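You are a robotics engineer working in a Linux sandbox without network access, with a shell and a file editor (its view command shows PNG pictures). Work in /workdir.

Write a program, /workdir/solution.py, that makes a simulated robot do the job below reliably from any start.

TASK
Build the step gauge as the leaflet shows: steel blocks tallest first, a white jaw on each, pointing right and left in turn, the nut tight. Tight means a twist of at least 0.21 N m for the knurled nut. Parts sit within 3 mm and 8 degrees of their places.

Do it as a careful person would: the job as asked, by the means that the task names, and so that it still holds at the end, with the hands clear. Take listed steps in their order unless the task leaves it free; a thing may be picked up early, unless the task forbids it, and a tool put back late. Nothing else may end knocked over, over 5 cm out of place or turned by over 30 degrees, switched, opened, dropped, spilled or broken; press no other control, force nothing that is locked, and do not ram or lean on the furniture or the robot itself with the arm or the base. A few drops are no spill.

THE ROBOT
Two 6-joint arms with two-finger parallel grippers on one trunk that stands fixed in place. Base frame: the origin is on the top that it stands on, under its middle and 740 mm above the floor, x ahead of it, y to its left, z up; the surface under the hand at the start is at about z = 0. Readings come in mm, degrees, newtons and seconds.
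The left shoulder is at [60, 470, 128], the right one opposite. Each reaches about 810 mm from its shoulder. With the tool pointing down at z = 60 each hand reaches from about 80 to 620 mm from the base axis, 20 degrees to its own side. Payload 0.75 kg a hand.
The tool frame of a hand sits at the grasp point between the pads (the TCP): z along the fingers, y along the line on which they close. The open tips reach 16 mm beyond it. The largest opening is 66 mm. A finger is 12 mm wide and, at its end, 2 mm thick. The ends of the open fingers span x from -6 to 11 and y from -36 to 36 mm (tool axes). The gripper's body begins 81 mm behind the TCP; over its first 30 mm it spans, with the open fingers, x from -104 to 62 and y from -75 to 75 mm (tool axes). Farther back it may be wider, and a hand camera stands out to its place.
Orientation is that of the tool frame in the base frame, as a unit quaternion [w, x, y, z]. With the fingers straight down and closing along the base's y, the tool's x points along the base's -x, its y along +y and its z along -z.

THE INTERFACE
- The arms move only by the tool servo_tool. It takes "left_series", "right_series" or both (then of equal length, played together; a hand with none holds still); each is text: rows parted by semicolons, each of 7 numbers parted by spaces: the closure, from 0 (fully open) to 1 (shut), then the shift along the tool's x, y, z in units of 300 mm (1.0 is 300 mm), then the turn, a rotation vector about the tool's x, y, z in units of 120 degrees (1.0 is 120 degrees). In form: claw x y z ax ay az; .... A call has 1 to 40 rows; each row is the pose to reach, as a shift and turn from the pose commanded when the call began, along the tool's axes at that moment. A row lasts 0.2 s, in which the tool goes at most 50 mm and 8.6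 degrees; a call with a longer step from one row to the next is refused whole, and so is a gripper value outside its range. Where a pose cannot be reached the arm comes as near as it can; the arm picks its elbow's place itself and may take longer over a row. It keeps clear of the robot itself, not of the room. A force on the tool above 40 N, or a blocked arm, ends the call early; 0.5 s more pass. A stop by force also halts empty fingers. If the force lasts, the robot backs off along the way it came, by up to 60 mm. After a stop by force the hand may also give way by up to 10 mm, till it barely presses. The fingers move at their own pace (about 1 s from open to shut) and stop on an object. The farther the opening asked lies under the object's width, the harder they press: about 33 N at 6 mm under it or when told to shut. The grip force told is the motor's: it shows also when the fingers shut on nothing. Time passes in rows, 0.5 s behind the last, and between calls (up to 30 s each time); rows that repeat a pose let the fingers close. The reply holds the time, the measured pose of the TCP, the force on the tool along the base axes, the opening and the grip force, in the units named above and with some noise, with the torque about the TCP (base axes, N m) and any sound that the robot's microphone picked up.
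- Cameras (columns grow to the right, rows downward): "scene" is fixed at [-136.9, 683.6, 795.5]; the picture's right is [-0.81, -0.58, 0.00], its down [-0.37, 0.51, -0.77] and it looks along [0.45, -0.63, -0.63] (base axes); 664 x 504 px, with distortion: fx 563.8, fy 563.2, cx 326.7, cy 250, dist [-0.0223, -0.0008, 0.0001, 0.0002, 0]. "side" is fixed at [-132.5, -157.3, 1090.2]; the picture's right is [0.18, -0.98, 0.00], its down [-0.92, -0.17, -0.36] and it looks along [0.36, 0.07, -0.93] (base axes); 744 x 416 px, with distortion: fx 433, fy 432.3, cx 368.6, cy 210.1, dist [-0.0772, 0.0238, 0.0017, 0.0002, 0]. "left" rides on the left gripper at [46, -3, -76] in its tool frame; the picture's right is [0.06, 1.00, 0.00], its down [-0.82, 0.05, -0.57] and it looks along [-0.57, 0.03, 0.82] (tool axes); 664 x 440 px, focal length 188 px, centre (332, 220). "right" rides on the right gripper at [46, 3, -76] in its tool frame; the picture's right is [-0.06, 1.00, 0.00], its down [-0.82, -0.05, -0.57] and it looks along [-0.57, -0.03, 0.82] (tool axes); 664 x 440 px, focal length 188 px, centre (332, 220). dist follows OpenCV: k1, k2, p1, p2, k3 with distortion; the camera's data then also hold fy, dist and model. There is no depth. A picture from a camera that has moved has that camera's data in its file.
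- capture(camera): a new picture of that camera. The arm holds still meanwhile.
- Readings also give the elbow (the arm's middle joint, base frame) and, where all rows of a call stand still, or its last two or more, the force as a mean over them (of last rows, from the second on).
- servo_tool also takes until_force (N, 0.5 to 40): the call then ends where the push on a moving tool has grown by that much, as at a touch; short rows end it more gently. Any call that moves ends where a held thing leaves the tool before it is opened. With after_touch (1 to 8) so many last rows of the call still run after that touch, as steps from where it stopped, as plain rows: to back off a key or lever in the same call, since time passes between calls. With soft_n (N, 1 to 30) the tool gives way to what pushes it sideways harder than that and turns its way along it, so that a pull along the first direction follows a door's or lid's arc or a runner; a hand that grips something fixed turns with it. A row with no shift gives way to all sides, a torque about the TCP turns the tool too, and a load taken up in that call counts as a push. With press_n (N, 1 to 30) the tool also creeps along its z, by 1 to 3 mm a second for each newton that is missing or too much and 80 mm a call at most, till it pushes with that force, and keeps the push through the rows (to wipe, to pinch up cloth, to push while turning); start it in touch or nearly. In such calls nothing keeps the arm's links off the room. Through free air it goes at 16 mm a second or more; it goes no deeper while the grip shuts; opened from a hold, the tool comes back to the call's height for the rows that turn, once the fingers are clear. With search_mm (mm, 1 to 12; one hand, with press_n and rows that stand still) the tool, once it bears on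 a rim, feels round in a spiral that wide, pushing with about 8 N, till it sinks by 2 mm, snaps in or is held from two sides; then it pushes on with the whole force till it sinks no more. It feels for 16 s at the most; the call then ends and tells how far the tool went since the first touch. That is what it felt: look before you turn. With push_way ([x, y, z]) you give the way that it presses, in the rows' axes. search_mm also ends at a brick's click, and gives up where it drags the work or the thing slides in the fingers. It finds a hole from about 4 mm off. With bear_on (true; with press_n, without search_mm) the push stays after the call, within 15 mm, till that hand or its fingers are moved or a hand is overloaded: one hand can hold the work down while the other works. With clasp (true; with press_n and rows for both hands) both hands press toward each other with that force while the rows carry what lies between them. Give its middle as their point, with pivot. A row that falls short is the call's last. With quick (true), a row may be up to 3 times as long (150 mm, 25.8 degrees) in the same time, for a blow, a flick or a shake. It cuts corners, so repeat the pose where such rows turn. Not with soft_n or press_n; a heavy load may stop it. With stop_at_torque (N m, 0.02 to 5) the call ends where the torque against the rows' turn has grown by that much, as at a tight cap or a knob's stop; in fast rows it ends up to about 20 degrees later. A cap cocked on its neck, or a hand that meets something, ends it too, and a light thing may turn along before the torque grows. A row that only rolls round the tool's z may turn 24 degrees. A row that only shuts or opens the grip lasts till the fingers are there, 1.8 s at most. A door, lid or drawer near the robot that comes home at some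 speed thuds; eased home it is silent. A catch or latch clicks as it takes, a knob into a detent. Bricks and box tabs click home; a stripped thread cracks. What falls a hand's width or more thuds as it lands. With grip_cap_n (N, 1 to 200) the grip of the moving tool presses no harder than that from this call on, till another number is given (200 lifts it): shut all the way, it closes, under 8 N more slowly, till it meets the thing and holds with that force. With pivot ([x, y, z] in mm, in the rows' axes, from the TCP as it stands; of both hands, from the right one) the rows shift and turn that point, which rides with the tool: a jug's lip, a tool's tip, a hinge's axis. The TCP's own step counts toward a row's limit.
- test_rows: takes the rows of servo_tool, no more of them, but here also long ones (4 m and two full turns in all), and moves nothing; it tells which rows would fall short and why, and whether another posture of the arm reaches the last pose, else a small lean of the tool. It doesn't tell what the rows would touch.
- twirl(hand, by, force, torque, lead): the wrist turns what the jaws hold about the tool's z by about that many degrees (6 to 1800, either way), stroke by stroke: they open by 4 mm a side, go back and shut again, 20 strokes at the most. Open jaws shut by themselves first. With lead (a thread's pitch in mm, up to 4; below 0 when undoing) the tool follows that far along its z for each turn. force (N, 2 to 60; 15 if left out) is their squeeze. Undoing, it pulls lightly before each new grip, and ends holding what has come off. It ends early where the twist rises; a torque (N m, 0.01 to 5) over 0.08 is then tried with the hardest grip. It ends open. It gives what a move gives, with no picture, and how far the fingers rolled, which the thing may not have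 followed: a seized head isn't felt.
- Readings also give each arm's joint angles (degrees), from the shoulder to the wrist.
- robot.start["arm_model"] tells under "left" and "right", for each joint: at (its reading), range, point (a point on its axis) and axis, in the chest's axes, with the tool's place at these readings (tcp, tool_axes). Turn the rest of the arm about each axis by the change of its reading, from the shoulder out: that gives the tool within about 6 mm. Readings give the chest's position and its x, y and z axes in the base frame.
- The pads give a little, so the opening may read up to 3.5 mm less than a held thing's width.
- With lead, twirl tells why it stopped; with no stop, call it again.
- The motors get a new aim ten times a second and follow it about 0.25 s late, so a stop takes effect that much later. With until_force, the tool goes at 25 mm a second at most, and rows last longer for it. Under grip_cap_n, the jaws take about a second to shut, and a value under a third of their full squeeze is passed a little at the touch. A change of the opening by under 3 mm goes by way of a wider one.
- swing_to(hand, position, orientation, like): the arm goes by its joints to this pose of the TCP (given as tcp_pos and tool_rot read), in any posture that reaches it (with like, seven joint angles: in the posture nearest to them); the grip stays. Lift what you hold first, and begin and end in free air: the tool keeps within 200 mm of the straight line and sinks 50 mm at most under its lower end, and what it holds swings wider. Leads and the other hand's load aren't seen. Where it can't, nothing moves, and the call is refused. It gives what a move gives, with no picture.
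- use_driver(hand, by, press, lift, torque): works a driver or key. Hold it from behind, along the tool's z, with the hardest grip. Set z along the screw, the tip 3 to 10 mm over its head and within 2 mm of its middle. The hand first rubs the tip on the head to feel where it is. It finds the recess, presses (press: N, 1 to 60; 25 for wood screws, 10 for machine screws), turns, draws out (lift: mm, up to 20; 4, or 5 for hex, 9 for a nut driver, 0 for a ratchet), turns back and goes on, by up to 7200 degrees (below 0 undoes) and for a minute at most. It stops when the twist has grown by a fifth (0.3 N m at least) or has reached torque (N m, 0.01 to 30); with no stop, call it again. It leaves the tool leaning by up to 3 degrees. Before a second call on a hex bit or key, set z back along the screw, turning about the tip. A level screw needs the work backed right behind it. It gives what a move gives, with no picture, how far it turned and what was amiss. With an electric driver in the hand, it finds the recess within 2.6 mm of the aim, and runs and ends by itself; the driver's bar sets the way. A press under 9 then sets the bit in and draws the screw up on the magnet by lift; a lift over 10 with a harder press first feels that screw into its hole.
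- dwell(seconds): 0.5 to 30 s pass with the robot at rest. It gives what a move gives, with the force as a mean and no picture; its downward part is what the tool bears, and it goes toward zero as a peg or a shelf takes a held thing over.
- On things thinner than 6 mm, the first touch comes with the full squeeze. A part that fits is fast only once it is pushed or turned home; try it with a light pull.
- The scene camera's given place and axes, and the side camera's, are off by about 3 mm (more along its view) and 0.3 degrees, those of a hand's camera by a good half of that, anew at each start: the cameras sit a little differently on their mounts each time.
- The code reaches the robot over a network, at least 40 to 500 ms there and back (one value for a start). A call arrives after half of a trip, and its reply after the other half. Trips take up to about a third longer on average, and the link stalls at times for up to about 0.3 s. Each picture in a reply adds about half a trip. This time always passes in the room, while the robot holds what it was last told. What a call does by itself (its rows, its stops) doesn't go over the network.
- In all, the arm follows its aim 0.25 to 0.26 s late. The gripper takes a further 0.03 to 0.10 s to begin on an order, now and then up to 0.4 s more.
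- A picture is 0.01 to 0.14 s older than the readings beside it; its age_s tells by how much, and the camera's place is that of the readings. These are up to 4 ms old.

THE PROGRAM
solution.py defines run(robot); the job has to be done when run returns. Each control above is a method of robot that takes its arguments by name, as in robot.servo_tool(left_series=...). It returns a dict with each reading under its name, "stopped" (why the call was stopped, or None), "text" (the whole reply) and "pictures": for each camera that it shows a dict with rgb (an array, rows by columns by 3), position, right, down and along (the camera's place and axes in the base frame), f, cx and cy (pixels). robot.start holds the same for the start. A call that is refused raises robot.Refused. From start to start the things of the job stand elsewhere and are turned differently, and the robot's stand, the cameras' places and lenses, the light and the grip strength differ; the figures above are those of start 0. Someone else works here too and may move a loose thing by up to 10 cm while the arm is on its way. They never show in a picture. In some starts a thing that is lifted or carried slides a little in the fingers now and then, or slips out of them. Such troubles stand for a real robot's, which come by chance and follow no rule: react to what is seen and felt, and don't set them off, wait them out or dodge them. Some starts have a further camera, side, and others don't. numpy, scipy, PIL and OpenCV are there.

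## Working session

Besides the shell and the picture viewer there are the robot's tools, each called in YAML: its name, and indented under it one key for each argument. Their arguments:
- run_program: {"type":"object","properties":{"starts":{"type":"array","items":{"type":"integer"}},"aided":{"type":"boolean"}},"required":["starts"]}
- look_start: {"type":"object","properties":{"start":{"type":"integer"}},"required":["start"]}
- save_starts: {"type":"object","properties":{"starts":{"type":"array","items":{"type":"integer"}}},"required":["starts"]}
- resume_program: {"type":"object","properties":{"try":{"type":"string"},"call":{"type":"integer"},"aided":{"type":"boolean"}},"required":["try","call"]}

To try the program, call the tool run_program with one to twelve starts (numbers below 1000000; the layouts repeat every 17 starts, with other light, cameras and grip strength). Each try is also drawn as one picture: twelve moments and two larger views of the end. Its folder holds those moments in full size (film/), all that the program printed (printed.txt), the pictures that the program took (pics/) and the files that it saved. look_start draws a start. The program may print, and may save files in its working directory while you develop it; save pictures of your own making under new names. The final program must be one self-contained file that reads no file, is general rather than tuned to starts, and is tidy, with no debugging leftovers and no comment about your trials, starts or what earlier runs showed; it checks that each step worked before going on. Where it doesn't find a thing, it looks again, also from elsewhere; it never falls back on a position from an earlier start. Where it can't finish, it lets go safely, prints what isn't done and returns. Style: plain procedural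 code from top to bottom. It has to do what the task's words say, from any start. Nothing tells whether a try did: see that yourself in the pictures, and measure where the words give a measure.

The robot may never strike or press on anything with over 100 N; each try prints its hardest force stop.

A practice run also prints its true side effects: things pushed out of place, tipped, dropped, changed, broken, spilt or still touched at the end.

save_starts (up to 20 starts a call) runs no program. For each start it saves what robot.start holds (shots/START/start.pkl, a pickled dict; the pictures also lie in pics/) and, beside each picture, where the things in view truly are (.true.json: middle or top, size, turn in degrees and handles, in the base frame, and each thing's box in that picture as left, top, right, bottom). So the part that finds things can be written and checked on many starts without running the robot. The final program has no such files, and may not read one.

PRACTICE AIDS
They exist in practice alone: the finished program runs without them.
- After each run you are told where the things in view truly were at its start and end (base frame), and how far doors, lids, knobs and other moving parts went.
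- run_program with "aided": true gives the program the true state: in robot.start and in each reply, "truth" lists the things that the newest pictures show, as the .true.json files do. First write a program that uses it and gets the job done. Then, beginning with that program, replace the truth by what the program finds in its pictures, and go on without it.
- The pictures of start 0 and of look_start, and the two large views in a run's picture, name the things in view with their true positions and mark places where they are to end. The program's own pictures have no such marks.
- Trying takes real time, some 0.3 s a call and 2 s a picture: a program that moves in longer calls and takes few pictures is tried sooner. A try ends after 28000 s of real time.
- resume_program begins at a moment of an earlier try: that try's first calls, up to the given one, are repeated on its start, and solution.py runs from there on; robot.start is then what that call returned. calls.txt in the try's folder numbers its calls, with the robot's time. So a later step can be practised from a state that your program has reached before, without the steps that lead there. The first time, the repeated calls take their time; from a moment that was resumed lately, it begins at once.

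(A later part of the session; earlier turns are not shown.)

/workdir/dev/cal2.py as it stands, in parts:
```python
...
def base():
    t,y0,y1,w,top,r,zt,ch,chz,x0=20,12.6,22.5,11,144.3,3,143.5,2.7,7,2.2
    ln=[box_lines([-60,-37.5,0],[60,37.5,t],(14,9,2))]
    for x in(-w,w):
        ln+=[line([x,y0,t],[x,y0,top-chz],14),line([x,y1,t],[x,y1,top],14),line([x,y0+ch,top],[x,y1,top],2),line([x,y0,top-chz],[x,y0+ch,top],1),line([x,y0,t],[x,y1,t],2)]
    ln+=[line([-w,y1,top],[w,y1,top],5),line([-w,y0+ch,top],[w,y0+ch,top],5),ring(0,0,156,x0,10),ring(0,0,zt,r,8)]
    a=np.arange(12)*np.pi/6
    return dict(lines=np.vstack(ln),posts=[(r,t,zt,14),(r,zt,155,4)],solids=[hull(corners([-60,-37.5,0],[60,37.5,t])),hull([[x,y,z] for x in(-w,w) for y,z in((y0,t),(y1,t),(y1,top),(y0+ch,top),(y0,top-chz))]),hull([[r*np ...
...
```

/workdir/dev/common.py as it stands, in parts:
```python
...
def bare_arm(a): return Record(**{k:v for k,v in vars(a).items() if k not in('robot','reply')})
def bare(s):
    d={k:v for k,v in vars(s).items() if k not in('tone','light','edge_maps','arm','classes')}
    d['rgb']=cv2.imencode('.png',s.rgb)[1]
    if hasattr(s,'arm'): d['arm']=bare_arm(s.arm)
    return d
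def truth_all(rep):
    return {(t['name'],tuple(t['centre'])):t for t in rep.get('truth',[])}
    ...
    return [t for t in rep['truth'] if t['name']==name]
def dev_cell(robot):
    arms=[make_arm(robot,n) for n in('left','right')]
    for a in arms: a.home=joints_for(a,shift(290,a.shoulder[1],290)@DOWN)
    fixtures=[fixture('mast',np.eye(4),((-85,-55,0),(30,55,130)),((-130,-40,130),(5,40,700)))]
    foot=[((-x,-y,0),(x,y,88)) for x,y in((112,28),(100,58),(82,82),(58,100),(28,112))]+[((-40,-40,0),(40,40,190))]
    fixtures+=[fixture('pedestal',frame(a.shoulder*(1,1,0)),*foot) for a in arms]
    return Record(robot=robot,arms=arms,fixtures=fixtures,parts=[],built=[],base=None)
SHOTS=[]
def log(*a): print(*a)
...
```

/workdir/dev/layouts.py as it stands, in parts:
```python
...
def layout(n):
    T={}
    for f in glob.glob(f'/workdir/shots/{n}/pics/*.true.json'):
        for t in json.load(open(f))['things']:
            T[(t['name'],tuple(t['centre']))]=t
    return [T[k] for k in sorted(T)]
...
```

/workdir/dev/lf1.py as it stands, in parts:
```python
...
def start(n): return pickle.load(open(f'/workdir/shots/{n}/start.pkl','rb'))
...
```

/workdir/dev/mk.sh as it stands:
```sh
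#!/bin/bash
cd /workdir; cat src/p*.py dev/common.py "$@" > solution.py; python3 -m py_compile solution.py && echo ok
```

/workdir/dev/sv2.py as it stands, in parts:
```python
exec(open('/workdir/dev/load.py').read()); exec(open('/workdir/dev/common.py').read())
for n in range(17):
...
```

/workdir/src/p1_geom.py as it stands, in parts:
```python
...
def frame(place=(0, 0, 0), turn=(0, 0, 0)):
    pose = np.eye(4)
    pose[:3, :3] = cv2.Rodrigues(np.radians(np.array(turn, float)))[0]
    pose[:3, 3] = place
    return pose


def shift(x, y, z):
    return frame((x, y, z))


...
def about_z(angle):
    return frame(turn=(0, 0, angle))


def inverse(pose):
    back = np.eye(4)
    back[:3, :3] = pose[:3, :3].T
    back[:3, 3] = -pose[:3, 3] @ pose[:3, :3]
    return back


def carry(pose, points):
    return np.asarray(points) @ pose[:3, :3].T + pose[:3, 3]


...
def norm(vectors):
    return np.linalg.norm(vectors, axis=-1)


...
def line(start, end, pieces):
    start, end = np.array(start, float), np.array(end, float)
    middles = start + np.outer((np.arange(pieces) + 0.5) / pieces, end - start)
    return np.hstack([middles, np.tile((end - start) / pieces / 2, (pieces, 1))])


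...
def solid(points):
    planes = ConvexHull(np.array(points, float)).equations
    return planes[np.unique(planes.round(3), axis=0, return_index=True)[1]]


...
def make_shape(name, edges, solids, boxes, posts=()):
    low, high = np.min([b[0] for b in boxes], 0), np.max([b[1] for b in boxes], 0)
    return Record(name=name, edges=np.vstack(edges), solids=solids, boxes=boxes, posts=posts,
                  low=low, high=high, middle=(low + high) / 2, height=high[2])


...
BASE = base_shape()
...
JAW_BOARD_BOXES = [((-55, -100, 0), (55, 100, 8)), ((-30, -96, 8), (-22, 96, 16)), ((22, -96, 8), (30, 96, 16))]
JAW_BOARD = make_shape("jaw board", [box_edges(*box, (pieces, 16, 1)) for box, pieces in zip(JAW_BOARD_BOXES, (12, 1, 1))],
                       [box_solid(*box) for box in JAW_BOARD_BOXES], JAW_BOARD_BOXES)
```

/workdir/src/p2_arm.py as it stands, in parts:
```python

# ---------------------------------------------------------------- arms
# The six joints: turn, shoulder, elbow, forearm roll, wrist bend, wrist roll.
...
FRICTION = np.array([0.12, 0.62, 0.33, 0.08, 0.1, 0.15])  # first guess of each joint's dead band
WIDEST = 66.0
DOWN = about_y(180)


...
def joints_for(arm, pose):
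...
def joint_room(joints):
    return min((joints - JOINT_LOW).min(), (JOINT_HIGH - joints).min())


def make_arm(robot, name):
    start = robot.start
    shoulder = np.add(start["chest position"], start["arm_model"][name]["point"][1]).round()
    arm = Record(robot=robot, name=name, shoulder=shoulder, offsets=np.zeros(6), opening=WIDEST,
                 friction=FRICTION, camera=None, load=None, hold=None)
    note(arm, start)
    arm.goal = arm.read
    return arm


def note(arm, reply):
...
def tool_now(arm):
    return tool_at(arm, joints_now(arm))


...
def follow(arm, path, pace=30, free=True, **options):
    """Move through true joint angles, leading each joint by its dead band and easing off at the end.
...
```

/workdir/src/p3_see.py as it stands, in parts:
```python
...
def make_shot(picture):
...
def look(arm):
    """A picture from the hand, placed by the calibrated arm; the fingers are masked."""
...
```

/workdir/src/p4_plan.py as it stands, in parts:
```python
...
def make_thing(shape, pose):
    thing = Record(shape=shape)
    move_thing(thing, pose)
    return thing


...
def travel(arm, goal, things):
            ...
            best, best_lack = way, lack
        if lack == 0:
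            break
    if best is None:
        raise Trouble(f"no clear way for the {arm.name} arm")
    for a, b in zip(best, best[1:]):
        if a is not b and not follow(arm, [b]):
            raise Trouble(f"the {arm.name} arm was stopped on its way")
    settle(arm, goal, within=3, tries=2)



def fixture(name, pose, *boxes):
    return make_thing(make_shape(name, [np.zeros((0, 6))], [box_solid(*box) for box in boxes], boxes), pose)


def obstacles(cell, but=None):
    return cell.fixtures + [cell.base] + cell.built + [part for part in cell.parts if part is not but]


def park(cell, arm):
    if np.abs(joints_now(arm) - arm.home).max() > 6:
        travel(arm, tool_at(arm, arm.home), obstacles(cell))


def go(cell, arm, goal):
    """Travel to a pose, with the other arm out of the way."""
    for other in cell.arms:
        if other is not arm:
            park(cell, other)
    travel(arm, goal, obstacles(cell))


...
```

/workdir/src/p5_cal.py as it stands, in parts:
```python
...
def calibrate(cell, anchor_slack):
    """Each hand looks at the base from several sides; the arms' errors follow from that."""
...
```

```bash
cd /workdir && python3 - <<'E'
import re
p='src/p1_geom.py'; s=open(p).read()
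old=s[s.index('JAW_BOARD = make_shape'):s.index('# ---------------------------------------------------------------- arms')]
new=old.rstrip('\n')+'''


def leaflet_shape():
    """A card on a foot plate; it faces -y and leans back by 30 degrees."""
    card = [(-210, -96.5, 0), (210, -96.5, 0), (210, 56, 265), (-210, 56, 265)]
    foot = [(-210, 96.5, 0), (210, 96.5, 0)]
    edges = [line(card[k - 1], card[k], 24) for k in range(4)] + [line(card[k], foot[k], 12) for k in (0, 1)]
    boxes = [((-210, -97 + 0.577 * z, 0), (210, 97, z + 22)) for z in range(0, 250, 22)]
    return make_shape("leaflet", edges, [solid(card + foot)], boxes)


LEAFLET = leaflet_shape()

'''
s=s.replace(old,new); open(p,'w').write(s)
p='src/p4_plan.py'; s=open(p).read()
s=s.replace("tries=2)\n\n\n\ndef fixture","tries=2)\n\n\ndef fixture")
s=s.replace('''    return cell.fixtures + [cell.base] + cell.built + [part for part in cell.parts if part is not but]
''','''    things = cell.frame + cell.boards + [cell.leaflet, cell.base] + cell.built + cell.parts
    return [thing for thing in things if thing is not but]
''')
s=s.replace('''def obstacles(''','''def make_cell(robot):
    """All that is known: the robot's own frame, and a space to keep out of till the things in it are found."""
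    arms = [make_arm(robot, name) for name in ("left", "right")]
    foot = [((-x, -y, 0), (x, y, 88)) for x, y in ((112, 28), (100, 58), (82, 82), (58, 100), (28, 112))]
    column = ((-40, -40, 0), (40, 40, 190))
    own = [fixture("mast", np.eye(4), ((-85, -55, 0), (30, 55, 130)), ((-130, -40, 130), (5, 40, 700)))]
    own += [fixture("pedestal", frame(arm.shoulder * (1, 1, 0)), column, *foot) for arm in arms]
    unseen = fixture("unseen", np.eye(4), ((0, -350, 0), (800, 350, 200)), ((400, -560, 0), (800, 560, 265)))
    return Record(robot=robot, arms=arms, frame=own, leaflet=unseen, base=unseen, boards=[], parts=[], built=[])


def obstacles(''')
open(p,'w').write(s)
p='src/p2_arm.py'; s=open(p).read()
s=s.replace('''    arm.goal = arm.read
    return arm
''','''    arm.goal = arm.read
    arm.home = joints_for(arm, shift(290, shoulder[1], CRUISE) @ DOWN)
    return arm
''').replace("WIDEST = 66.0\n","WIDEST = 66.0\nCRUISE = 290  # at this height the fingers clear everything on the table\n")
open(p,'w').write(s)
E
cat > src/p6_a_survey.py <<'E'


# ---------------------------------------------------------------- surveying the table

def rise_home(cell):
    for arm in cell.arms:
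        tool = tool_now(arm)
        follow(arm, [joints_for(arm, shift(0, 0, max(0, CRUISE - tool[2, 3])) @ tool)])
        follow(arm, [arm.home])


def survey(cell, variant=0):
    """Pictures of the whole table from high above; each variant takes them from other places."""
    shots, (swing, stretch) = [], ((0, 0), (-9, -35), (8, -60))[variant % 3]
    for arm in cell.arms:
        for turn, reach, lean in ((15, 380, 5), (45, 240, 0), (45, 470, 15), (68, 410, 10), (84, 270, 0)):
            go(cell, arm, frame(arm.shoulder * (1, 1, 0), (0, 0, -np.sign(arm.shoulder[1]) * (turn + swing)))
               @ frame((reach + stretch, 0, CRUISE + 10), (0, -lean, 0)) @ DOWN)
            shots.append(look(arm))
        park(cell, arm)
    return shots


def fixed_shots(robot):
    return [make_shot(robot.capture(camera=name)["pictures"][name])
            for name in ("scene", "side") if name in robot.start["pictures"]]
E
mv src/p6_find.py src/p6_b_find.py
cat > dev/t_sv.py <<'E'
def layout_of(T):
    import sys; sys.path.insert(0,'/workdir'); from dev.layouts import layout
    for n in range(17):
        L={(t['name'],tuple(t['centre'])):t for t in layout(n)}
        if sum(k in L for k in T)>=len(T)/2: return n,{**L,**T}
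def run(robot):
    cell=make_cell(robot); n,T=layout_of(truth_all(robot.start))
    rise_home(cell)
    shots=survey(cell); fixed=fixed_shots(robot)
    for a in cell.arms: T.update(truth_all(a.reply))
    b=[t for t in T.values() if t['name']=='step gauge base'][0]
    flat=lambda t:shift(*t['centre'][:2],0)@about_z(t['yaw'])
    cell.base=make_thing(BASE,flat(b))
    lf=[t for t in T.values() if 'leaflet' in t['name']]
    cell.leaflet=make_thing(LEAFLET,flat(lf[0]) if lf else shift(520,0,0)@about_z(-90))
    out=dict(fixed=[bare(s) for s in fixed],survey=[bare(s) for s in shots])
    views,misses=calibrate(cell,(3,3,1))
    print('layout',n,'scores',np.array([v.score for v in views]).round(1),'miss',misses.max().round(1),'base',(cell.base.pose-flat(b))[:2,3],'t',cell.arms[1].reply['t'],'leaf',bool(lf))
    out.update(cal=[bare(v.shot) for v in views],base=cell.base.pose,arms=[bare_arm(a) for a in cell.arms],truth=list(T.values()),layout=n)
    pickle.dump(out,open('sv.pkl','wb'))
E
python3 - <<'E'
p='/workdir/dev/common.py'; s=open(p).read()
s=s[:s.index('def dev_cell')]+s[s.index('SHOTS=[]'):]
open(p,'w').write(s)
E
dev/mk.sh dev/t_sv.py
```

```text
ok
Traceback (most recent call last):
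  File "<stdin>", line 3, in <module>
ValueError: substring not found
```

run_program:
  starts: [34,35,36,37,38,39,40,41,42]
  aided: true

```text
start 34: the program crashed; ended at 0 s after 0 calls; force stops 0; side effects: none; picture: runs/025_start34/film.png
truly, at the start (base frame, mm): step gauge base middle [249.0, -37.0, 78.0], turned -7.0 degrees; thirty millimetre block middle [367.0, 75.0, 27.0], turned 154.0 degrees; ceramic jaw middle [173.0, -325.0, 5.0], turned -32.0 degrees; twenty-four millimetre block middle [158.0, 200.0, 12.0], turned -124.0 degrees; ceramic jaw middle [215.0, -188.0, 21.0], turned 85.0 degrees; eighteen millimetre block middle [368.0, 168.0, 21.0], turned 152.0 degrees; ceramic jaw middle [379.0, -325.0, 5.0], turned -138.0 degrees; twelve millimetre block middle [125.0, 5.0, 6.0], turned -142.0 degrees; ceramic jaw middle [357.0, -179.0, 17.0], turned -26.0 degrees; knurled nut middle [246.0, -401.0, 9.0], turned -143.0 degrees; block board middle [353.0, 146.0, 6.0], turned -83.0 degrees; jaw board middle [256.0, -177.0, 8.0], turned -84.0 degrees
truly, at the end (base frame, mm): step gauge base middle [249.0, -37.0, 78.0], turned -7.0 degrees; thirty millimetre block middle [367.0, 75.0, 27.0], turned 154.0 degrees; ceramic jaw middle [173.0, -325.0, 5.0], turned -32.0 degrees; twenty-four millimetre block middle [158.0, 200.0, 12.0], turned -124.0 degrees; ceramic jaw middle [215.0, -188.0, 21.0], turned 85.0 degrees; eighteen millimetre block middle [368.0, 168.0, 21.0], turned 152.0 degrees; ceramic jaw middle [379.0, -325.0, 5.0], turned -138.0 degrees; twelve millimetre block middle [125.0, 5.0, 6.0], turned -142.0 degrees; ceramic jaw middle [357.0, -179.0, 17.0], turned -26.0 degrees; knurled nut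 middle [246.0, -401.0, 9.0], turned -143.0 degrees; block board middle [353.0, 146.0, 6.0], turned -83.0 degrees; jaw board middle [256.0, -177.0, 8.0], turned -84.0 degrees
Traceback (most recent call last):
  File "solution.py", line 1331, in run
    cell=make_cell(robot); n,T=layout_of(truth_all(robot.start))
         ^^^^^^^^^
NameError: name 'make_cell' is not defined

start 35: the program crashed; ended at 0 s after 0 calls; force stops 0; side effects: none; picture: runs/025_start35/film.png
truly, at the start (base frame, mm): step gauge base middle [192.0, 52.0, 78.0], turned -148.0 degrees; thirty millimetre block middle [410.0, 155.0, 27.0], turned -130.0 degrees; ceramic jaw middle [200.0, -163.0, 5.0], turned -15.0 degrees; twenty-four millimetre block middle [252.0, 280.0, 12.0], turned -98.0 degrees; ceramic jaw middle [291.0, -75.0, 5.0], turned -12.0 degrees; eighteen millimetre block middle [401.0, 231.0, 21.0], turned 116.0 degrees; ceramic jaw middle [379.0, -64.0, 5.0], turned 158.0 degrees; twelve millimetre block middle [253.0, 152.0, 6.0], turned 43.0 degrees; ceramic jaw middle [451.0, -138.0, 16.0], turned 116.0 degrees; knurled nut middle [433.0, -291.0, 9.0], turned -15.0 degrees; jaw board middle [356.0, -177.0, 8.0], turned -94.0 degrees; block board middle [367.0, 226.0, 6.0], turned -93.0 degrees; step gauge leaflet middle [605.0, 17.0, 133.0], turned -87.0 degrees
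truly, at the end (base frame, mm): step gauge base middle [192.0, 52.0, 78.0], turned -148.0 degrees; thirty millimetre block middle [410.0, 155.0, 27.0], turned -130.0 degrees; ceramic jaw middle [200.0, -163.0, 5.0], turned -15.0 degrees; twenty-four millimetre block middle [252.0, 280.0, 12.0], turned -98.0 degrees; ceramic jaw middle [291.0, -75.0, 5.0], turned -12.0 degrees; eighteen millimetre block middle [401.0, 231.0, 21.0], turned 116.0 degrees; ceramic jaw middle [379.0, -64.0, 5.0], turned 158.0 degrees; twelve millimetre block middle [253.0, 152.0, 6.0], turned 43.0 degrees; ceramic jaw middle [451.0, -138.0, 16.0], turned 116.0 degrees; knurled nut middle [433.0, -291.0, 9.0], turned -15.0 degrees; jaw board middle [356.0, -177.0, 8.0], turned -94.0 degrees; block board middle [367.0, 226.0, 6.0], turned -93.0 degrees; step gauge leaflet middle [605.0, 17.0, 133.0], turned -87.0 degrees
Traceback (most recent call last):
  File "solution.py", line 1331, in run
    cell=make_cell(robot); n,T=layout_of(truth_all(robot.start))
         ^^^^^^^^^
NameError: name 'make_cell' is not defined

start 36: the program crashed; ended at 0 s after 0 calls; force stops 0; side effects: none; picture: runs/025_start36/film.png
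truly, at the start (base frame, mm): step gauge base middle [236.0, 18.0, 78.0], turned 22.0 degrees; thirty millimetre block middle [327.0, 240.0, 27.0], turned -78.0 degrees; ceramic jaw middle [131.0, -238.0, 17.0], turned 30.0 degrees; twenty-four millimetre block middle [141.0, 309.0, 12.0], turned -129.0 degrees; ceramic jaw middle [159.0, -101.0, 9.0], turned -117.0 degrees; eighteen millimetre block middle [328.0, 306.0, 21.0], turned 59.0 degrees; ceramic jaw middle [268.0, -158.0, 18.0], turned -155.0 degrees; twelve millimetre block middle [92.0, 148.0, 6.0], turned -174.0 degrees; ceramic jaw middle [400.0, -237.0, 5.0], turned 125.0 degrees; knurled nut middle [26.0, -229.0, 9.0], turned -179.0 degrees; step gauge leaflet middle [534.0, 42.0, 133.0], turned -101.0 degrees; jaw board middle [170.0, -189.0, 8.0], turned -83.0 degrees; block board middle [284.0, 263.0, 6.0], turned -72.0 degrees
truly, at the end (base frame, mm): step gauge base middle [236.0, 18.0, 78.0], turned 22.0 degrees; thirty millimetre block middle [327.0, 240.0, 27.0], turned -78.0 degrees; ceramic jaw middle [131.0, -238.0, 17.0], turned 30.0 degrees; twenty-four millimetre block middle [141.0, 309.0, 12.0], turned -129.0 degrees; ceramic jaw middle [159.0, -101.0, 9.0], turned -117.0 degrees; eighteen millimetre block middle [328.0, 306.0, 21.0], turned 59.0 degrees; ceramic jaw middle [268.0, -158.0, 18.0], turned -155.0 degrees; twelve millimetre block middle [92.0, 148.0, 6.0], turned -174.0 degrees; ceramic jaw middle [400.0, -237.0, 5.0], turned 125.0 degrees; knurled nut middle [26.0, -229.0, 9.0], turned -179.0 degrees; step gauge leaflet middle [534.0, 42.0, 133.0], turned -101.0 degrees; jaw board middle [170.0, -189.0, 8.0], turned -83.0 degrees; block board middle [284.0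, 263.0, 6.0], turned -72.0 degrees
Traceback (most recent call last):
  File "solution.py", line 1331, in run
    cell=make_cell(robot); n,T=layout_of(truth_all(robot.start))
         ^^^^^^^^^
NameError: name 'make_cell' is not defined

start 37: the program crashed; ended at 0 s after 0 calls; force stops 0; side effects: none; picture: runs/025_start37/film.png
truly, at the start (base frame, mm): step gauge base middle [112.0, 134.0, 78.0], turned -97.0 degrees; thirty millimetre block middle [365.0, 212.0, 15.0], turned 91.0 degrees; ceramic jaw middle [205.0, -49.0, 15.0], turned 93.0 degrees; twenty-four millimetre block middle [315.0, 371.0, 24.0], turned -66.0 degrees; ceramic jaw middle [295.0, -23.0, 16.0], turned -120.0 degrees; eighteen millimetre block middle [322.0, 316.0, 21.0], turned -2.0 degrees; ceramic jaw middle [325.0, -152.0, 9.0], turned -27.0 degrees; twelve millimetre block middle [421.0, 234.0, 6.0], turned 120.0 degrees; ceramic jaw middle [376.0, -30.0, 14.0], turned -144.0 degrees; knurled nut middle [203.0, -276.0, 9.0], turned -39.0 degrees; jaw board middle [309.0, -72.0, 8.0], turned -101.0 degrees; block board middle [334.0, 364.0, 6.0], turned -117.0 degrees; step gauge leaflet middle [621.0, 65.0, 133.0], turned -80.0 degrees
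truly, at the end (base frame, mm): step gauge base middle [112.0, 134.0, 78.0], turned -97.0 degrees; thirty millimetre block middle [365.0, 212.0, 15.0], turned 91.0 degrees; ceramic jaw middle [205.0, -49.0, 15.0], turned 93.0 degrees; twenty-four millimetre block middle [315.0, 371.0, 24.0], turned -66.0 degrees; ceramic jaw middle [295.0, -23.0, 16.0], turned -120.0 degrees; eighteen millimetre block middle [322.0, 316.0, 21.0], turned -2.0 degrees; ceramic jaw middle [325.0, -152.0, 9.0], turned -27.0 degrees; twelve millimetre block middle [421.0, 234.0, 6.0], turned 120.0 degrees; ceramic jaw middle [376.0, -30.0, 14.0], turned -144.0 degrees; knurled nut middle [203.0, -276.0, 9.0], turned -39.0 degrees; jaw board middle [309.0, -72.0, 8.0], turned -101.0 degrees; block board middle [334.0, 364.0, 6.0], turned -117.0 degrees; step gauge leaflet middle [621.0, 65.0, 133.0], turned -80.0 degrees
Traceback (most recent call last):
  File "solution.py", line 1331, in run
    cell=make_cell(robot); n,T=layout_of(truth_all(robot.start))
         ^^^^^^^^^
NameError: name 'make_cell' is not defined

start 38: the program crashed; ended at 0 s after 0 calls; force stops 0; side effects: none; picture: runs/025_start38/film.png
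truly, at the start (base frame, mm): step gauge base middle [151.0, 50.0, 78.0], turned 45.0 degrees; thirty millimetre block middle [321.0, 170.0, 15.0], turned -81.0 degrees; ceramic jaw middle [248.0, -251.0, 15.0], turned 83.0 degrees; twenty-four millimetre block middle [159.0, 262.0, 12.0], turned 152.0 degrees; ceramic jaw middle [261.0, -82.0, 5.0], turned 144.0 degrees; eighteen millimetre block middle [330.0, 368.0, 12.0], turned 167.0 degrees; ceramic jaw middle [357.0, -193.0, 21.0], turned -85.0 degrees; twelve millimetre block middle [282.0, 59.0, 6.0], turned 127.0 degrees; ceramic jaw middle [384.0, -74.0, 5.0], turned 47.0 degrees; knurled nut middle [370.0, -322.0, 9.0], turned 89.0 degrees; block board middle [291.0, 275.0, 6.0], turned -106.0 degrees; jaw board middle [332.0, -195.0, 8.0], turned -85.0 degrees; step gauge leaflet middle [577.0, -48.0, 133.0], turned -90.0 degrees
truly, at the end (base frame, mm): step gauge base middle [151.0, 50.0, 78.0], turned 45.0 degrees; thirty millimetre block middle [321.0, 170.0, 15.0], turned -81.0 degrees; ceramic jaw middle [248.0, -251.0, 15.0], turned 83.0 degrees; twenty-four millimetre block middle [159.0, 262.0, 12.0], turned 152.0 degrees; ceramic jaw middle [261.0, -82.0, 5.0], turned 144.0 degrees; eighteen millimetre block middle [330.0, 368.0, 12.0], turned 167.0 degrees; ceramic jaw middle [357.0, -193.0, 21.0], turned -85.0 degrees; twelve millimetre block middle [282.0, 59.0, 6.0], turned 127.0 degrees; ceramic jaw middle [384.0, -74.0, 5.0], turned 47.0 degrees; knurled nut middle [370.0, -322.0, 9.0], turned 89.0 degrees; block board middle [291.0, 275.0, 6.0], turned -106.0 degrees; jaw board middle [332.0, -195.0, 8.0], turned -85.0 degrees; step gauge leaflet middle [577.0, -48.0, 133.0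], turned -90.0 degrees
Traceback (most recent call last):
  File "solution.py", line 1331, in run
    cell=make_cell(robot); n,T=layout_of(truth_all(robot.start))
         ^^^^^^^^^
NameError: name 'make_cell' is not defined

start 39: the program crashed; ended at 0 s after 0 calls; force stops 0; side effects: none; picture: runs/025_start39/film.png
truly, at the start (base frame, mm): step gauge base middle [265.0, 110.0, 78.0], turned 96.0 degrees; thirty millimetre block middle [434.0, 304.0, 12.0], turned -174.0 degrees; ceramic jaw middle [189.0, -52.0, 9.0], turned 154.0 degrees; twenty-four millimetre block middle [203.0, 313.0, 12.0], turned 8.0 degrees; ceramic jaw middle [260.0, -28.0, 5.0], turned -80.0 degrees; eighteen millimetre block middle [302.0, 389.0, 21.0], turned -97.0 degrees; ceramic jaw middle [366.0, -74.0, 14.0], turned -66.0 degrees; twelve millimetre block middle [195.0, 260.0, 6.0], turned 144.0 degrees; ceramic jaw middle [388.0, -208.0, 10.0], turned 125.0 degrees; knurled nut middle [153.0, -149.0, 9.0], turned 129.0 degrees; jaw board middle [300.0, -130.0, 8.0], turned -90.0 degrees; step gauge leaflet middle [551.0, 69.0, 133.0], turned -90.0 degrees; block board middle [322.0, 345.0, 6.0], turned -83.0 degrees
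truly, at the end (base frame, mm): step gauge base middle [265.0, 110.0, 78.0], turned 96.0 degrees; thirty millimetre block middle [434.0, 304.0, 12.0], turned -174.0 degrees; ceramic jaw middle [189.0, -52.0, 9.0], turned 154.0 degrees; twenty-four millimetre block middle [203.0, 313.0, 12.0], turned 8.0 degrees; ceramic jaw middle [260.0, -28.0, 5.0], turned -80.0 degrees; eighteen millimetre block middle [302.0, 389.0, 21.0], turned -97.0 degrees; ceramic jaw middle [366.0, -74.0, 14.0], turned -66.0 degrees; twelve millimetre block middle [195.0, 260.0, 6.0], turned 144.0 degrees; ceramic jaw middle [388.0, -208.0, 10.0], turned 125.0 degrees; knurled nut middle [153.0, -149.0, 9.0], turned 129.0 degrees; jaw board middle [300.0, -130.0, 8.0], turned -90.0 degrees; step gauge leaflet middle [551.0, 69.0, 133.0], turned -90.0 degrees; block board middle [322.0, 345.0, 6.0], turned -83.0 degrees
Traceback (most recent call last):
  File "solution.py", line 1331, in run
    cell=make_cell(robot); n,T=layout_of(truth_all(robot.start))
         ^^^^^^^^^
NameError: name 'make_cell' is not defined

start 40: the program crashed; ended at 0 s after 0 calls; force stops 0; side effects: none; picture: runs/025_start40/film.png
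truly, at the start (base frame, mm): step gauge base middle [211.0, -17.0, 78.0], turned -59.0 degrees; thirty millimetre block middle [315.0, 135.0, 15.0], turned 133.0 degrees; ceramic jaw middle [271.0, -231.0, 17.0], turned 161.0 degrees; twenty-four millimetre block middle [151.0, 203.0, 24.0], turned -131.0 degrees; ceramic jaw middle [349.0, -149.0, 5.0], turned 155.0 degrees; eighteen millimetre block middle [410.0, 318.0, 9.0], turned 114.0 degrees; ceramic jaw middle [409.0, -264.0, 20.0], turned -50.0 degrees; twelve millimetre block middle [213.0, 202.0, 18.0], turned 155.0 degrees; ceramic jaw middle [444.0, -141.0, 5.0], turned 174.0 degrees; knurled nut middle [113.0, -157.0, 9.0], turned -87.0 degrees; jaw board middle [350.0, -230.0, 8.0], turned -90.0 degrees; block board middle [223.0, 184.0, 6.0], turned -58.0 degrees; step gauge leaflet middle [611.0, 12.0, 133.0], turned -96.0 degrees
truly, at the end (base frame, mm): step gauge base middle [211.0, -17.0, 78.0], turned -59.0 degrees; thirty millimetre block middle [315.0, 135.0, 15.0], turned 133.0 degrees; ceramic jaw middle [271.0, -231.0, 17.0], turned 161.0 degrees; twenty-four millimetre block middle [151.0, 203.0, 24.0], turned -131.0 degrees; ceramic jaw middle [349.0, -149.0, 5.0], turned 155.0 degrees; eighteen millimetre block middle [410.0, 318.0, 9.0], turned 114.0 degrees; ceramic jaw middle [409.0, -264.0, 20.0], turned -50.0 degrees; twelve millimetre block middle [213.0, 202.0, 18.0], turned 155.0 degrees; ceramic jaw middle [444.0, -141.0, 5.0], turned 174.0 degrees; knurled nut middle [113.0, -157.0, 9.0], turned -87.0 degrees; jaw board middle [350.0, -230.0, 8.0], turned -90.0 degrees; block board middle [223.0, 184.0, 6.0], turned -58.0 degrees; step gauge leaflet middle [611.0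, 12.0, 133.0], turned -96.0 degrees
Traceback (most recent call last):
  File "solution.py", line 1331, in run
    cell=make_cell(robot); n,T=layout_of(truth_all(robot.start))
         ^^^^^^^^^
NameError: name 'make_cell' is not defined

start 41: the program crashed; ended at 0 s after 0 calls; force stops 0; side effects: none; picture: runs/025_start41/film.png
truly, at the start (base frame, mm): step gauge base middle [274.0, 139.0, 78.0], turned 77.0 degrees; thirty millimetre block middle [347.0, 286.0, 27.0], turned 127.0 degrees; ceramic jaw middle [176.0, -110.0, 14.0], turned -170.0 degrees; twenty-four millimetre block middle [183.0, 378.0, 12.0], turned 82.0 degrees; ceramic jaw middle [261.0, -36.0, 5.0], turned -122.0 degrees; eighteen millimetre block middle [304.0, 434.0, 9.0], turned 1.0 degrees; ceramic jaw middle [357.0, -34.0, 5.0], turned 21.0 degrees; twelve millimetre block middle [65.0, 240.0, 6.0], turned -65.0 degrees; ceramic jaw middle [395.0, -131.0, 13.0], turned -11.0 degrees; knurled nut middle [349.0, -232.0, 9.0], turned -145.0 degrees; jaw board middle [300.0, -130.0, 8.0], turned -90.0 degrees; step gauge leaflet middle [550.0, 153.0, 133.0], turned -85.0 degrees; block board middle [288.0, 330.0, 6.0], turned -92.0 degrees
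truly, at the end (base frame, mm): step gauge base middle [274.0, 139.0, 78.0], turned 77.0 degrees; thirty millimetre block middle [347.0, 286.0, 27.0], turned 127.0 degrees; ceramic jaw middle [176.0, -110.0, 14.0], turned -170.0 degrees; twenty-four millimetre block middle [183.0, 378.0, 12.0], turned 82.0 degrees; ceramic jaw middle [261.0, -36.0, 5.0], turned -122.0 degrees; eighteen millimetre block middle [304.0, 434.0, 9.0], turned 1.0 degrees; ceramic jaw middle [357.0, -34.0, 5.0], turned 21.0 degrees; twelve millimetre block middle [65.0, 240.0, 6.0], turned -65.0 degrees; ceramic jaw middle [395.0, -131.0, 13.0], turned -11.0 degrees; knurled nut middle [349.0, -232.0, 9.0], turned -145.0 degrees; jaw board middle [300.0, -130.0, 8.0], turned -90.0 degrees; step gauge leaflet middle [550.0, 153.0, 133.0], turned -85.0 degrees; block board middle [288.0, 330.0, 6.0], turned -92.0 degrees
Traceback (most recent call last):
  File "solution.py", line 1331, in run
    cell=make_cell(robot); n,T=layout_of(truth_all(robot.start))
         ^^^^^^^^^
NameError: name 'make_cell' is not defined

start 42: the program crashed; ended at 0 s after 0 calls; force stops 0; side effects: none; picture: runs/025_start42/film.png
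truly, at the start (base frame, mm): step gauge base middle [149.0, 83.0, 78.0], turned -60.0 degrees; thirty millimetre block middle [333.0, 261.0, 15.0], turned -121.0 degrees; ceramic jaw middle [140.0, -237.0, 15.0], turned 58.0 degrees; twenty-four millimetre block middle [205.0, 415.0, 24.0], turned 85.0 degrees; ceramic jaw middle [263.0, -250.0, 5.0], turned 55.0 degrees; eighteen millimetre block middle [289.0, 350.0, 12.0], turned 166.0 degrees; ceramic jaw middle [294.0, -41.0, 5.0], turned 12.0 degrees; twelve millimetre block middle [280.0, 190.0, 6.0], turned 55.0 degrees; ceramic jaw middle [375.0, -51.0, 5.0], turned 87.0 degrees; knurled nut middle [223.0, -287.0, 9.0], turned -139.0 degrees; step gauge leaflet middle [543.0, 130.0, 133.0], turned -94.0 degrees; jaw board middle [229.0, -172.0, 8.0], turned -62.0 degrees; block board middle [195.0, 352.0, 6.0], turned -90.0 degrees
truly, at the end (base frame, mm): step gauge base middle [149.0, 83.0, 78.0], turned -60.0 degrees; thirty millimetre block middle [333.0, 261.0, 15.0], turned -121.0 degrees; ceramic jaw middle [140.0, -237.0, 15.0], turned 58.0 degrees; twenty-four millimetre block middle [205.0, 415.0, 24.0], turned 85.0 degrees; ceramic jaw middle [263.0, -250.0, 5.0], turned 55.0 degrees; eighteen millimetre block middle [289.0, 350.0, 12.0], turned 166.0 degrees; ceramic jaw middle [294.0, -41.0, 5.0], turned 12.0 degrees; twelve millimetre block middle [280.0, 190.0, 6.0], turned 55.0 degrees; ceramic jaw middle [375.0, -51.0, 5.0], turned 87.0 degrees; knurled nut middle [223.0, -287.0, 9.0], turned -139.0 degrees; step gauge leaflet middle [543.0, 130.0, 133.0], turned -94.0 degrees; jaw board middle [229.0, -172.0, 8.0], turned -62.0 degrees; block board middle [195.0, 352.0, 6.0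], turned -90.0 degrees
Traceback (most recent call last):
  File "solution.py", line 1331, in run
    cell=make_cell(robot); n,T=layout_of(truth_all(robot.start))
         ^^^^^^^^^
NameError: name 'make_cell' is not defined
```

```bash
cd /workdir && python3 - <<'E'
p='src/p1_geom.py'; s=open(p).read()
s=s.rstrip('\n')+'''


def leaflet_shape():
    """A card on a foot plate; it faces -y and leans back by 30 degrees."""
    card = [(-210, -96.5, 0), (210, -96.5, 0), (210, 56, 265), (-210, 56, 265)]
    foot = [(-210, 96.5, 0), (210, 96.5, 0)]
    edges = [line(card[k - 1], card[k], 24) for k in range(4)] + [line(card[k], foot[k], 12) for k in (0, 1)]
    boxes = [((-210, -97 + 0.577 * z, 0), (210, 97, z + 22)) for z in range(0, 250, 22)]
    return make_shape("leaflet", edges, [solid(card + foot)], boxes)


LEAFLET = leaflet_shape()

'''
open(p,'w').write(s)
p='src/p4_plan.py'; s=open(p).read()
s=s.replace("tries=2)\n\n\n\ndef fixture","tries=2)\n\n\ndef fixture")
s=s.replace('''    return cell.fixtures + [cell.base] + cell.built + [part for part in cell.parts if part is not but]
''','''    things = cell.frame + cell.boards + [cell.leaflet, cell.base] + cell.built + cell.parts
    return [thing for thing in things if thing is not but]
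''')
s=s.replace('''def obstacles(''','''def make_cell(robot):
    """All that is known: the robot's own frame, and a space to keep out of till the things in it are found."""
    arms = [make_arm(robot, name) for name in ("left", "right")]
    foot = [((-x, -y, 0), (x, y, 88)) for x, y in ((112, 28), (100, 58), (82, 82), (58, 100), (28, 112))]
    column = ((-40, -40, 0), (40, 40, 190))
    own = [fixture("mast", np.eye(4), ((-85, -55, 0), (30, 55, 130)), ((-130, -40, 130), (5, 40, 700)))]
    own += [fixture("pedestal", frame(arm.shoulder * (1, 1, 0)), column, *foot) for arm in arms]
    unseen = fixture("unseen", np.eye(4), ((0, -350, 0), (800, 350, 200)), ((400, -560, 0), (800, 560, 265)))
    return Record(robot=robot, arms=arms, frame=own, leaflet=unseen, base=unseen, boards=[], parts=[], built=[])


def obstacles(''')
open(p,'w').write(s)
p='src/p2_arm.py'; s=open(p).read()
s=s.replace('''    arm.goal = arm.read
    return arm
''','''    arm.goal = arm.read
    arm.home = joints_for(arm, shift(290, shoulder[1], CRUISE) @ DOWN)
    return arm
''').replace("WIDEST = 66.0\n","WIDEST = 66.0\nCRUISE = 290  # at this height the fingers clear everything on the table\n")
open(p,'w').write(s)
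E
cat > dev/fake.py <<'E'
# kinematic stand-in for the robot, to try code offline
class FakeRobot:
    def __init__(s,n):
        s.start=pickle.load(open(f'/workdir/shots/{n}/start.pkl','rb')); s.r={k:v for k,v in s.start.items()}; s.r['stopped']=None; s.calls=0; s.P={}
        for a in('left','right'):
            w,*ax=s.r[a+'_tool_rot']; s.P[a]=frame(s.r[a+'_tcp_pos'],np.array(ax)/norm(ax)*2*np.degrees(np.arctan2(norm(ax),w)))
    def servo_tool(s,**k):
        from scipy.spatial.transform import Rotation
        s.calls+=1
        for a in('left','right'):
            if a+'_series' in k:
                rows=np.array([r.split() for r in k[a+'_series'].split(';')],float); r=rows[-1]; s.r['t']+=.2*len(rows)+.5
                P=s.P[a]=s.P[a]@frame(r[1:4]*300,r[4:]*120); q=Rotation.from_matrix(P[:3,:3]).as_quat()
                s.r[a+'_tcp_pos']=list(P[:3,3]); s.r[a+'_tool_rot']=[q[3],*q[:3]]; s.r[a+'_gripper_width']=66*(1-r[0])
        return dict(s.r)
    def capture(s,camera):
        p=dict(s.start['pictures'][camera])
        if camera in s.P:
            w,*ax=s.start[camera+'_tool_rot']; P0=frame(s.start[camera+'_tcp_pos'],np.array(ax)/norm(ax)*2*np.degrees(np.arctan2(norm(ax),w)))
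            M=s.P[camera]@inverse(P0); p['position']=carry(M,p['position'])
            for k in('right','down','along'): p[k]=M[:3,:3]@p[k]
        return dict(s.r,pictures={camera:p})
E
cat > dev/sv2.py <<'E'
exec(open('/workdir/dev/load.py').read()); exec(open('/workdir/dev/common.py').read()); exec(open('/workdir/dev/fake.py').read())
cell=make_cell(FakeRobot(4)); rise_home(cell)
for v in range(3):
    for s in survey(cell,v): print(v,s.tool[:3,3].round(),s.read.round(),round(joint_room(s.read)))
print(cell.robot.r['t'])
E
python3 dev/sv2.py && dev/mk.sh dev/t_sv.py; rm -rf runs/025_*
```

```text
0 [427. 372. 300.] [-15.   2.  73.  -0.  99.  -0.] 22
0 [230. 300. 300.] [-45. -21.  97.  -0. 104.   0.] 17
0 [392. 138. 300.] [-45.  14.  59.   0.  92.   0.] 29
0 [215.  90. 300.] [-68.   5.  71.  -1.  95.   0.] 26
0 [ 89. 200. 299.] [-84. -15.  92.  -0. 103.   0.] 18
0 [ 427. -372.  300.] [15.  2. 73.  0. 99.  0.] 22
0 [ 230. -300.  300.] [ 45. -21.  97.   0. 104.  -0.] 17
0 [ 392. -138.  300.] [45. 14. 59.  0. 92. -0.] 29
0 [215. -90. 300.] [68.  5. 71.  1. 95. -0.] 26
0 [  89. -200.  299.] [ 84. -15.  92.   0. 103.  -0.] 18
1 [402. 434. 302.] [-6. -5. 82. -0. 98.  0.] 23
1 [227. 349. 299.] [-35. -27. 102.  -0. 105.   0.] 16
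1 [412. 214. 300.] [-36.   6.  70.   0.  89.  -0.] 32
1 [254. 149. 300.] [-59.  -2.  79.  -0.  93.   0.] 28
1 [121. 242. 299.] [-75. -21.  98.  -0. 104.   0.] 17
1 [ 402. -434.  302.] [ 6. -5. 82.  0. 98. -0.] 23
1 [ 227. -349.  299.] [ 35. -27. 102.   0. 105.  -0.] 16
1 [ 412. -215.  301.] [36.  6. 70. -0. 89.  0.] 32
1 [ 254. -149.  300.] [59. -2. 79.  0. 93. -0.] 28
1 [ 121. -242.  299.] [ 75. -21.  98.   0. 104.  -0.] 17
2 [354. 345. 302.] [-23. -10.  87.  -0.  98.   0.] 23
2 [169. 325. 299.] [-53. -31. 105.  -0. 107.   0.] 14
2 [307. 143. 300.] [-53.   1.  76.   0.  88.   0.] 33
2 [145. 130. 300.] [-76.  -7.  85.  -0.  92.   0.] 29
2 [ 53. 259. 299.] [-92. -26. 102.  -0. 105.   0.] 16
2 [ 354. -345.  302.] [ 23. -10.  87.   0.  98.  -0.] 23
2 [ 169. -325.  299.] [ 53. -31. 105.   0. 107.  -0.] 14
2 [ 306. -143.  301.] [53.  1. 76.  0. 88. -0.] 33
2 [ 145. -130.  300.] [76. -7. 85.  0. 92. -0.] 29
2 [  53. -259.  299.] [ 92. -26. 102.   0. 105.  -0.] 16
187.39999999999995
ok
```

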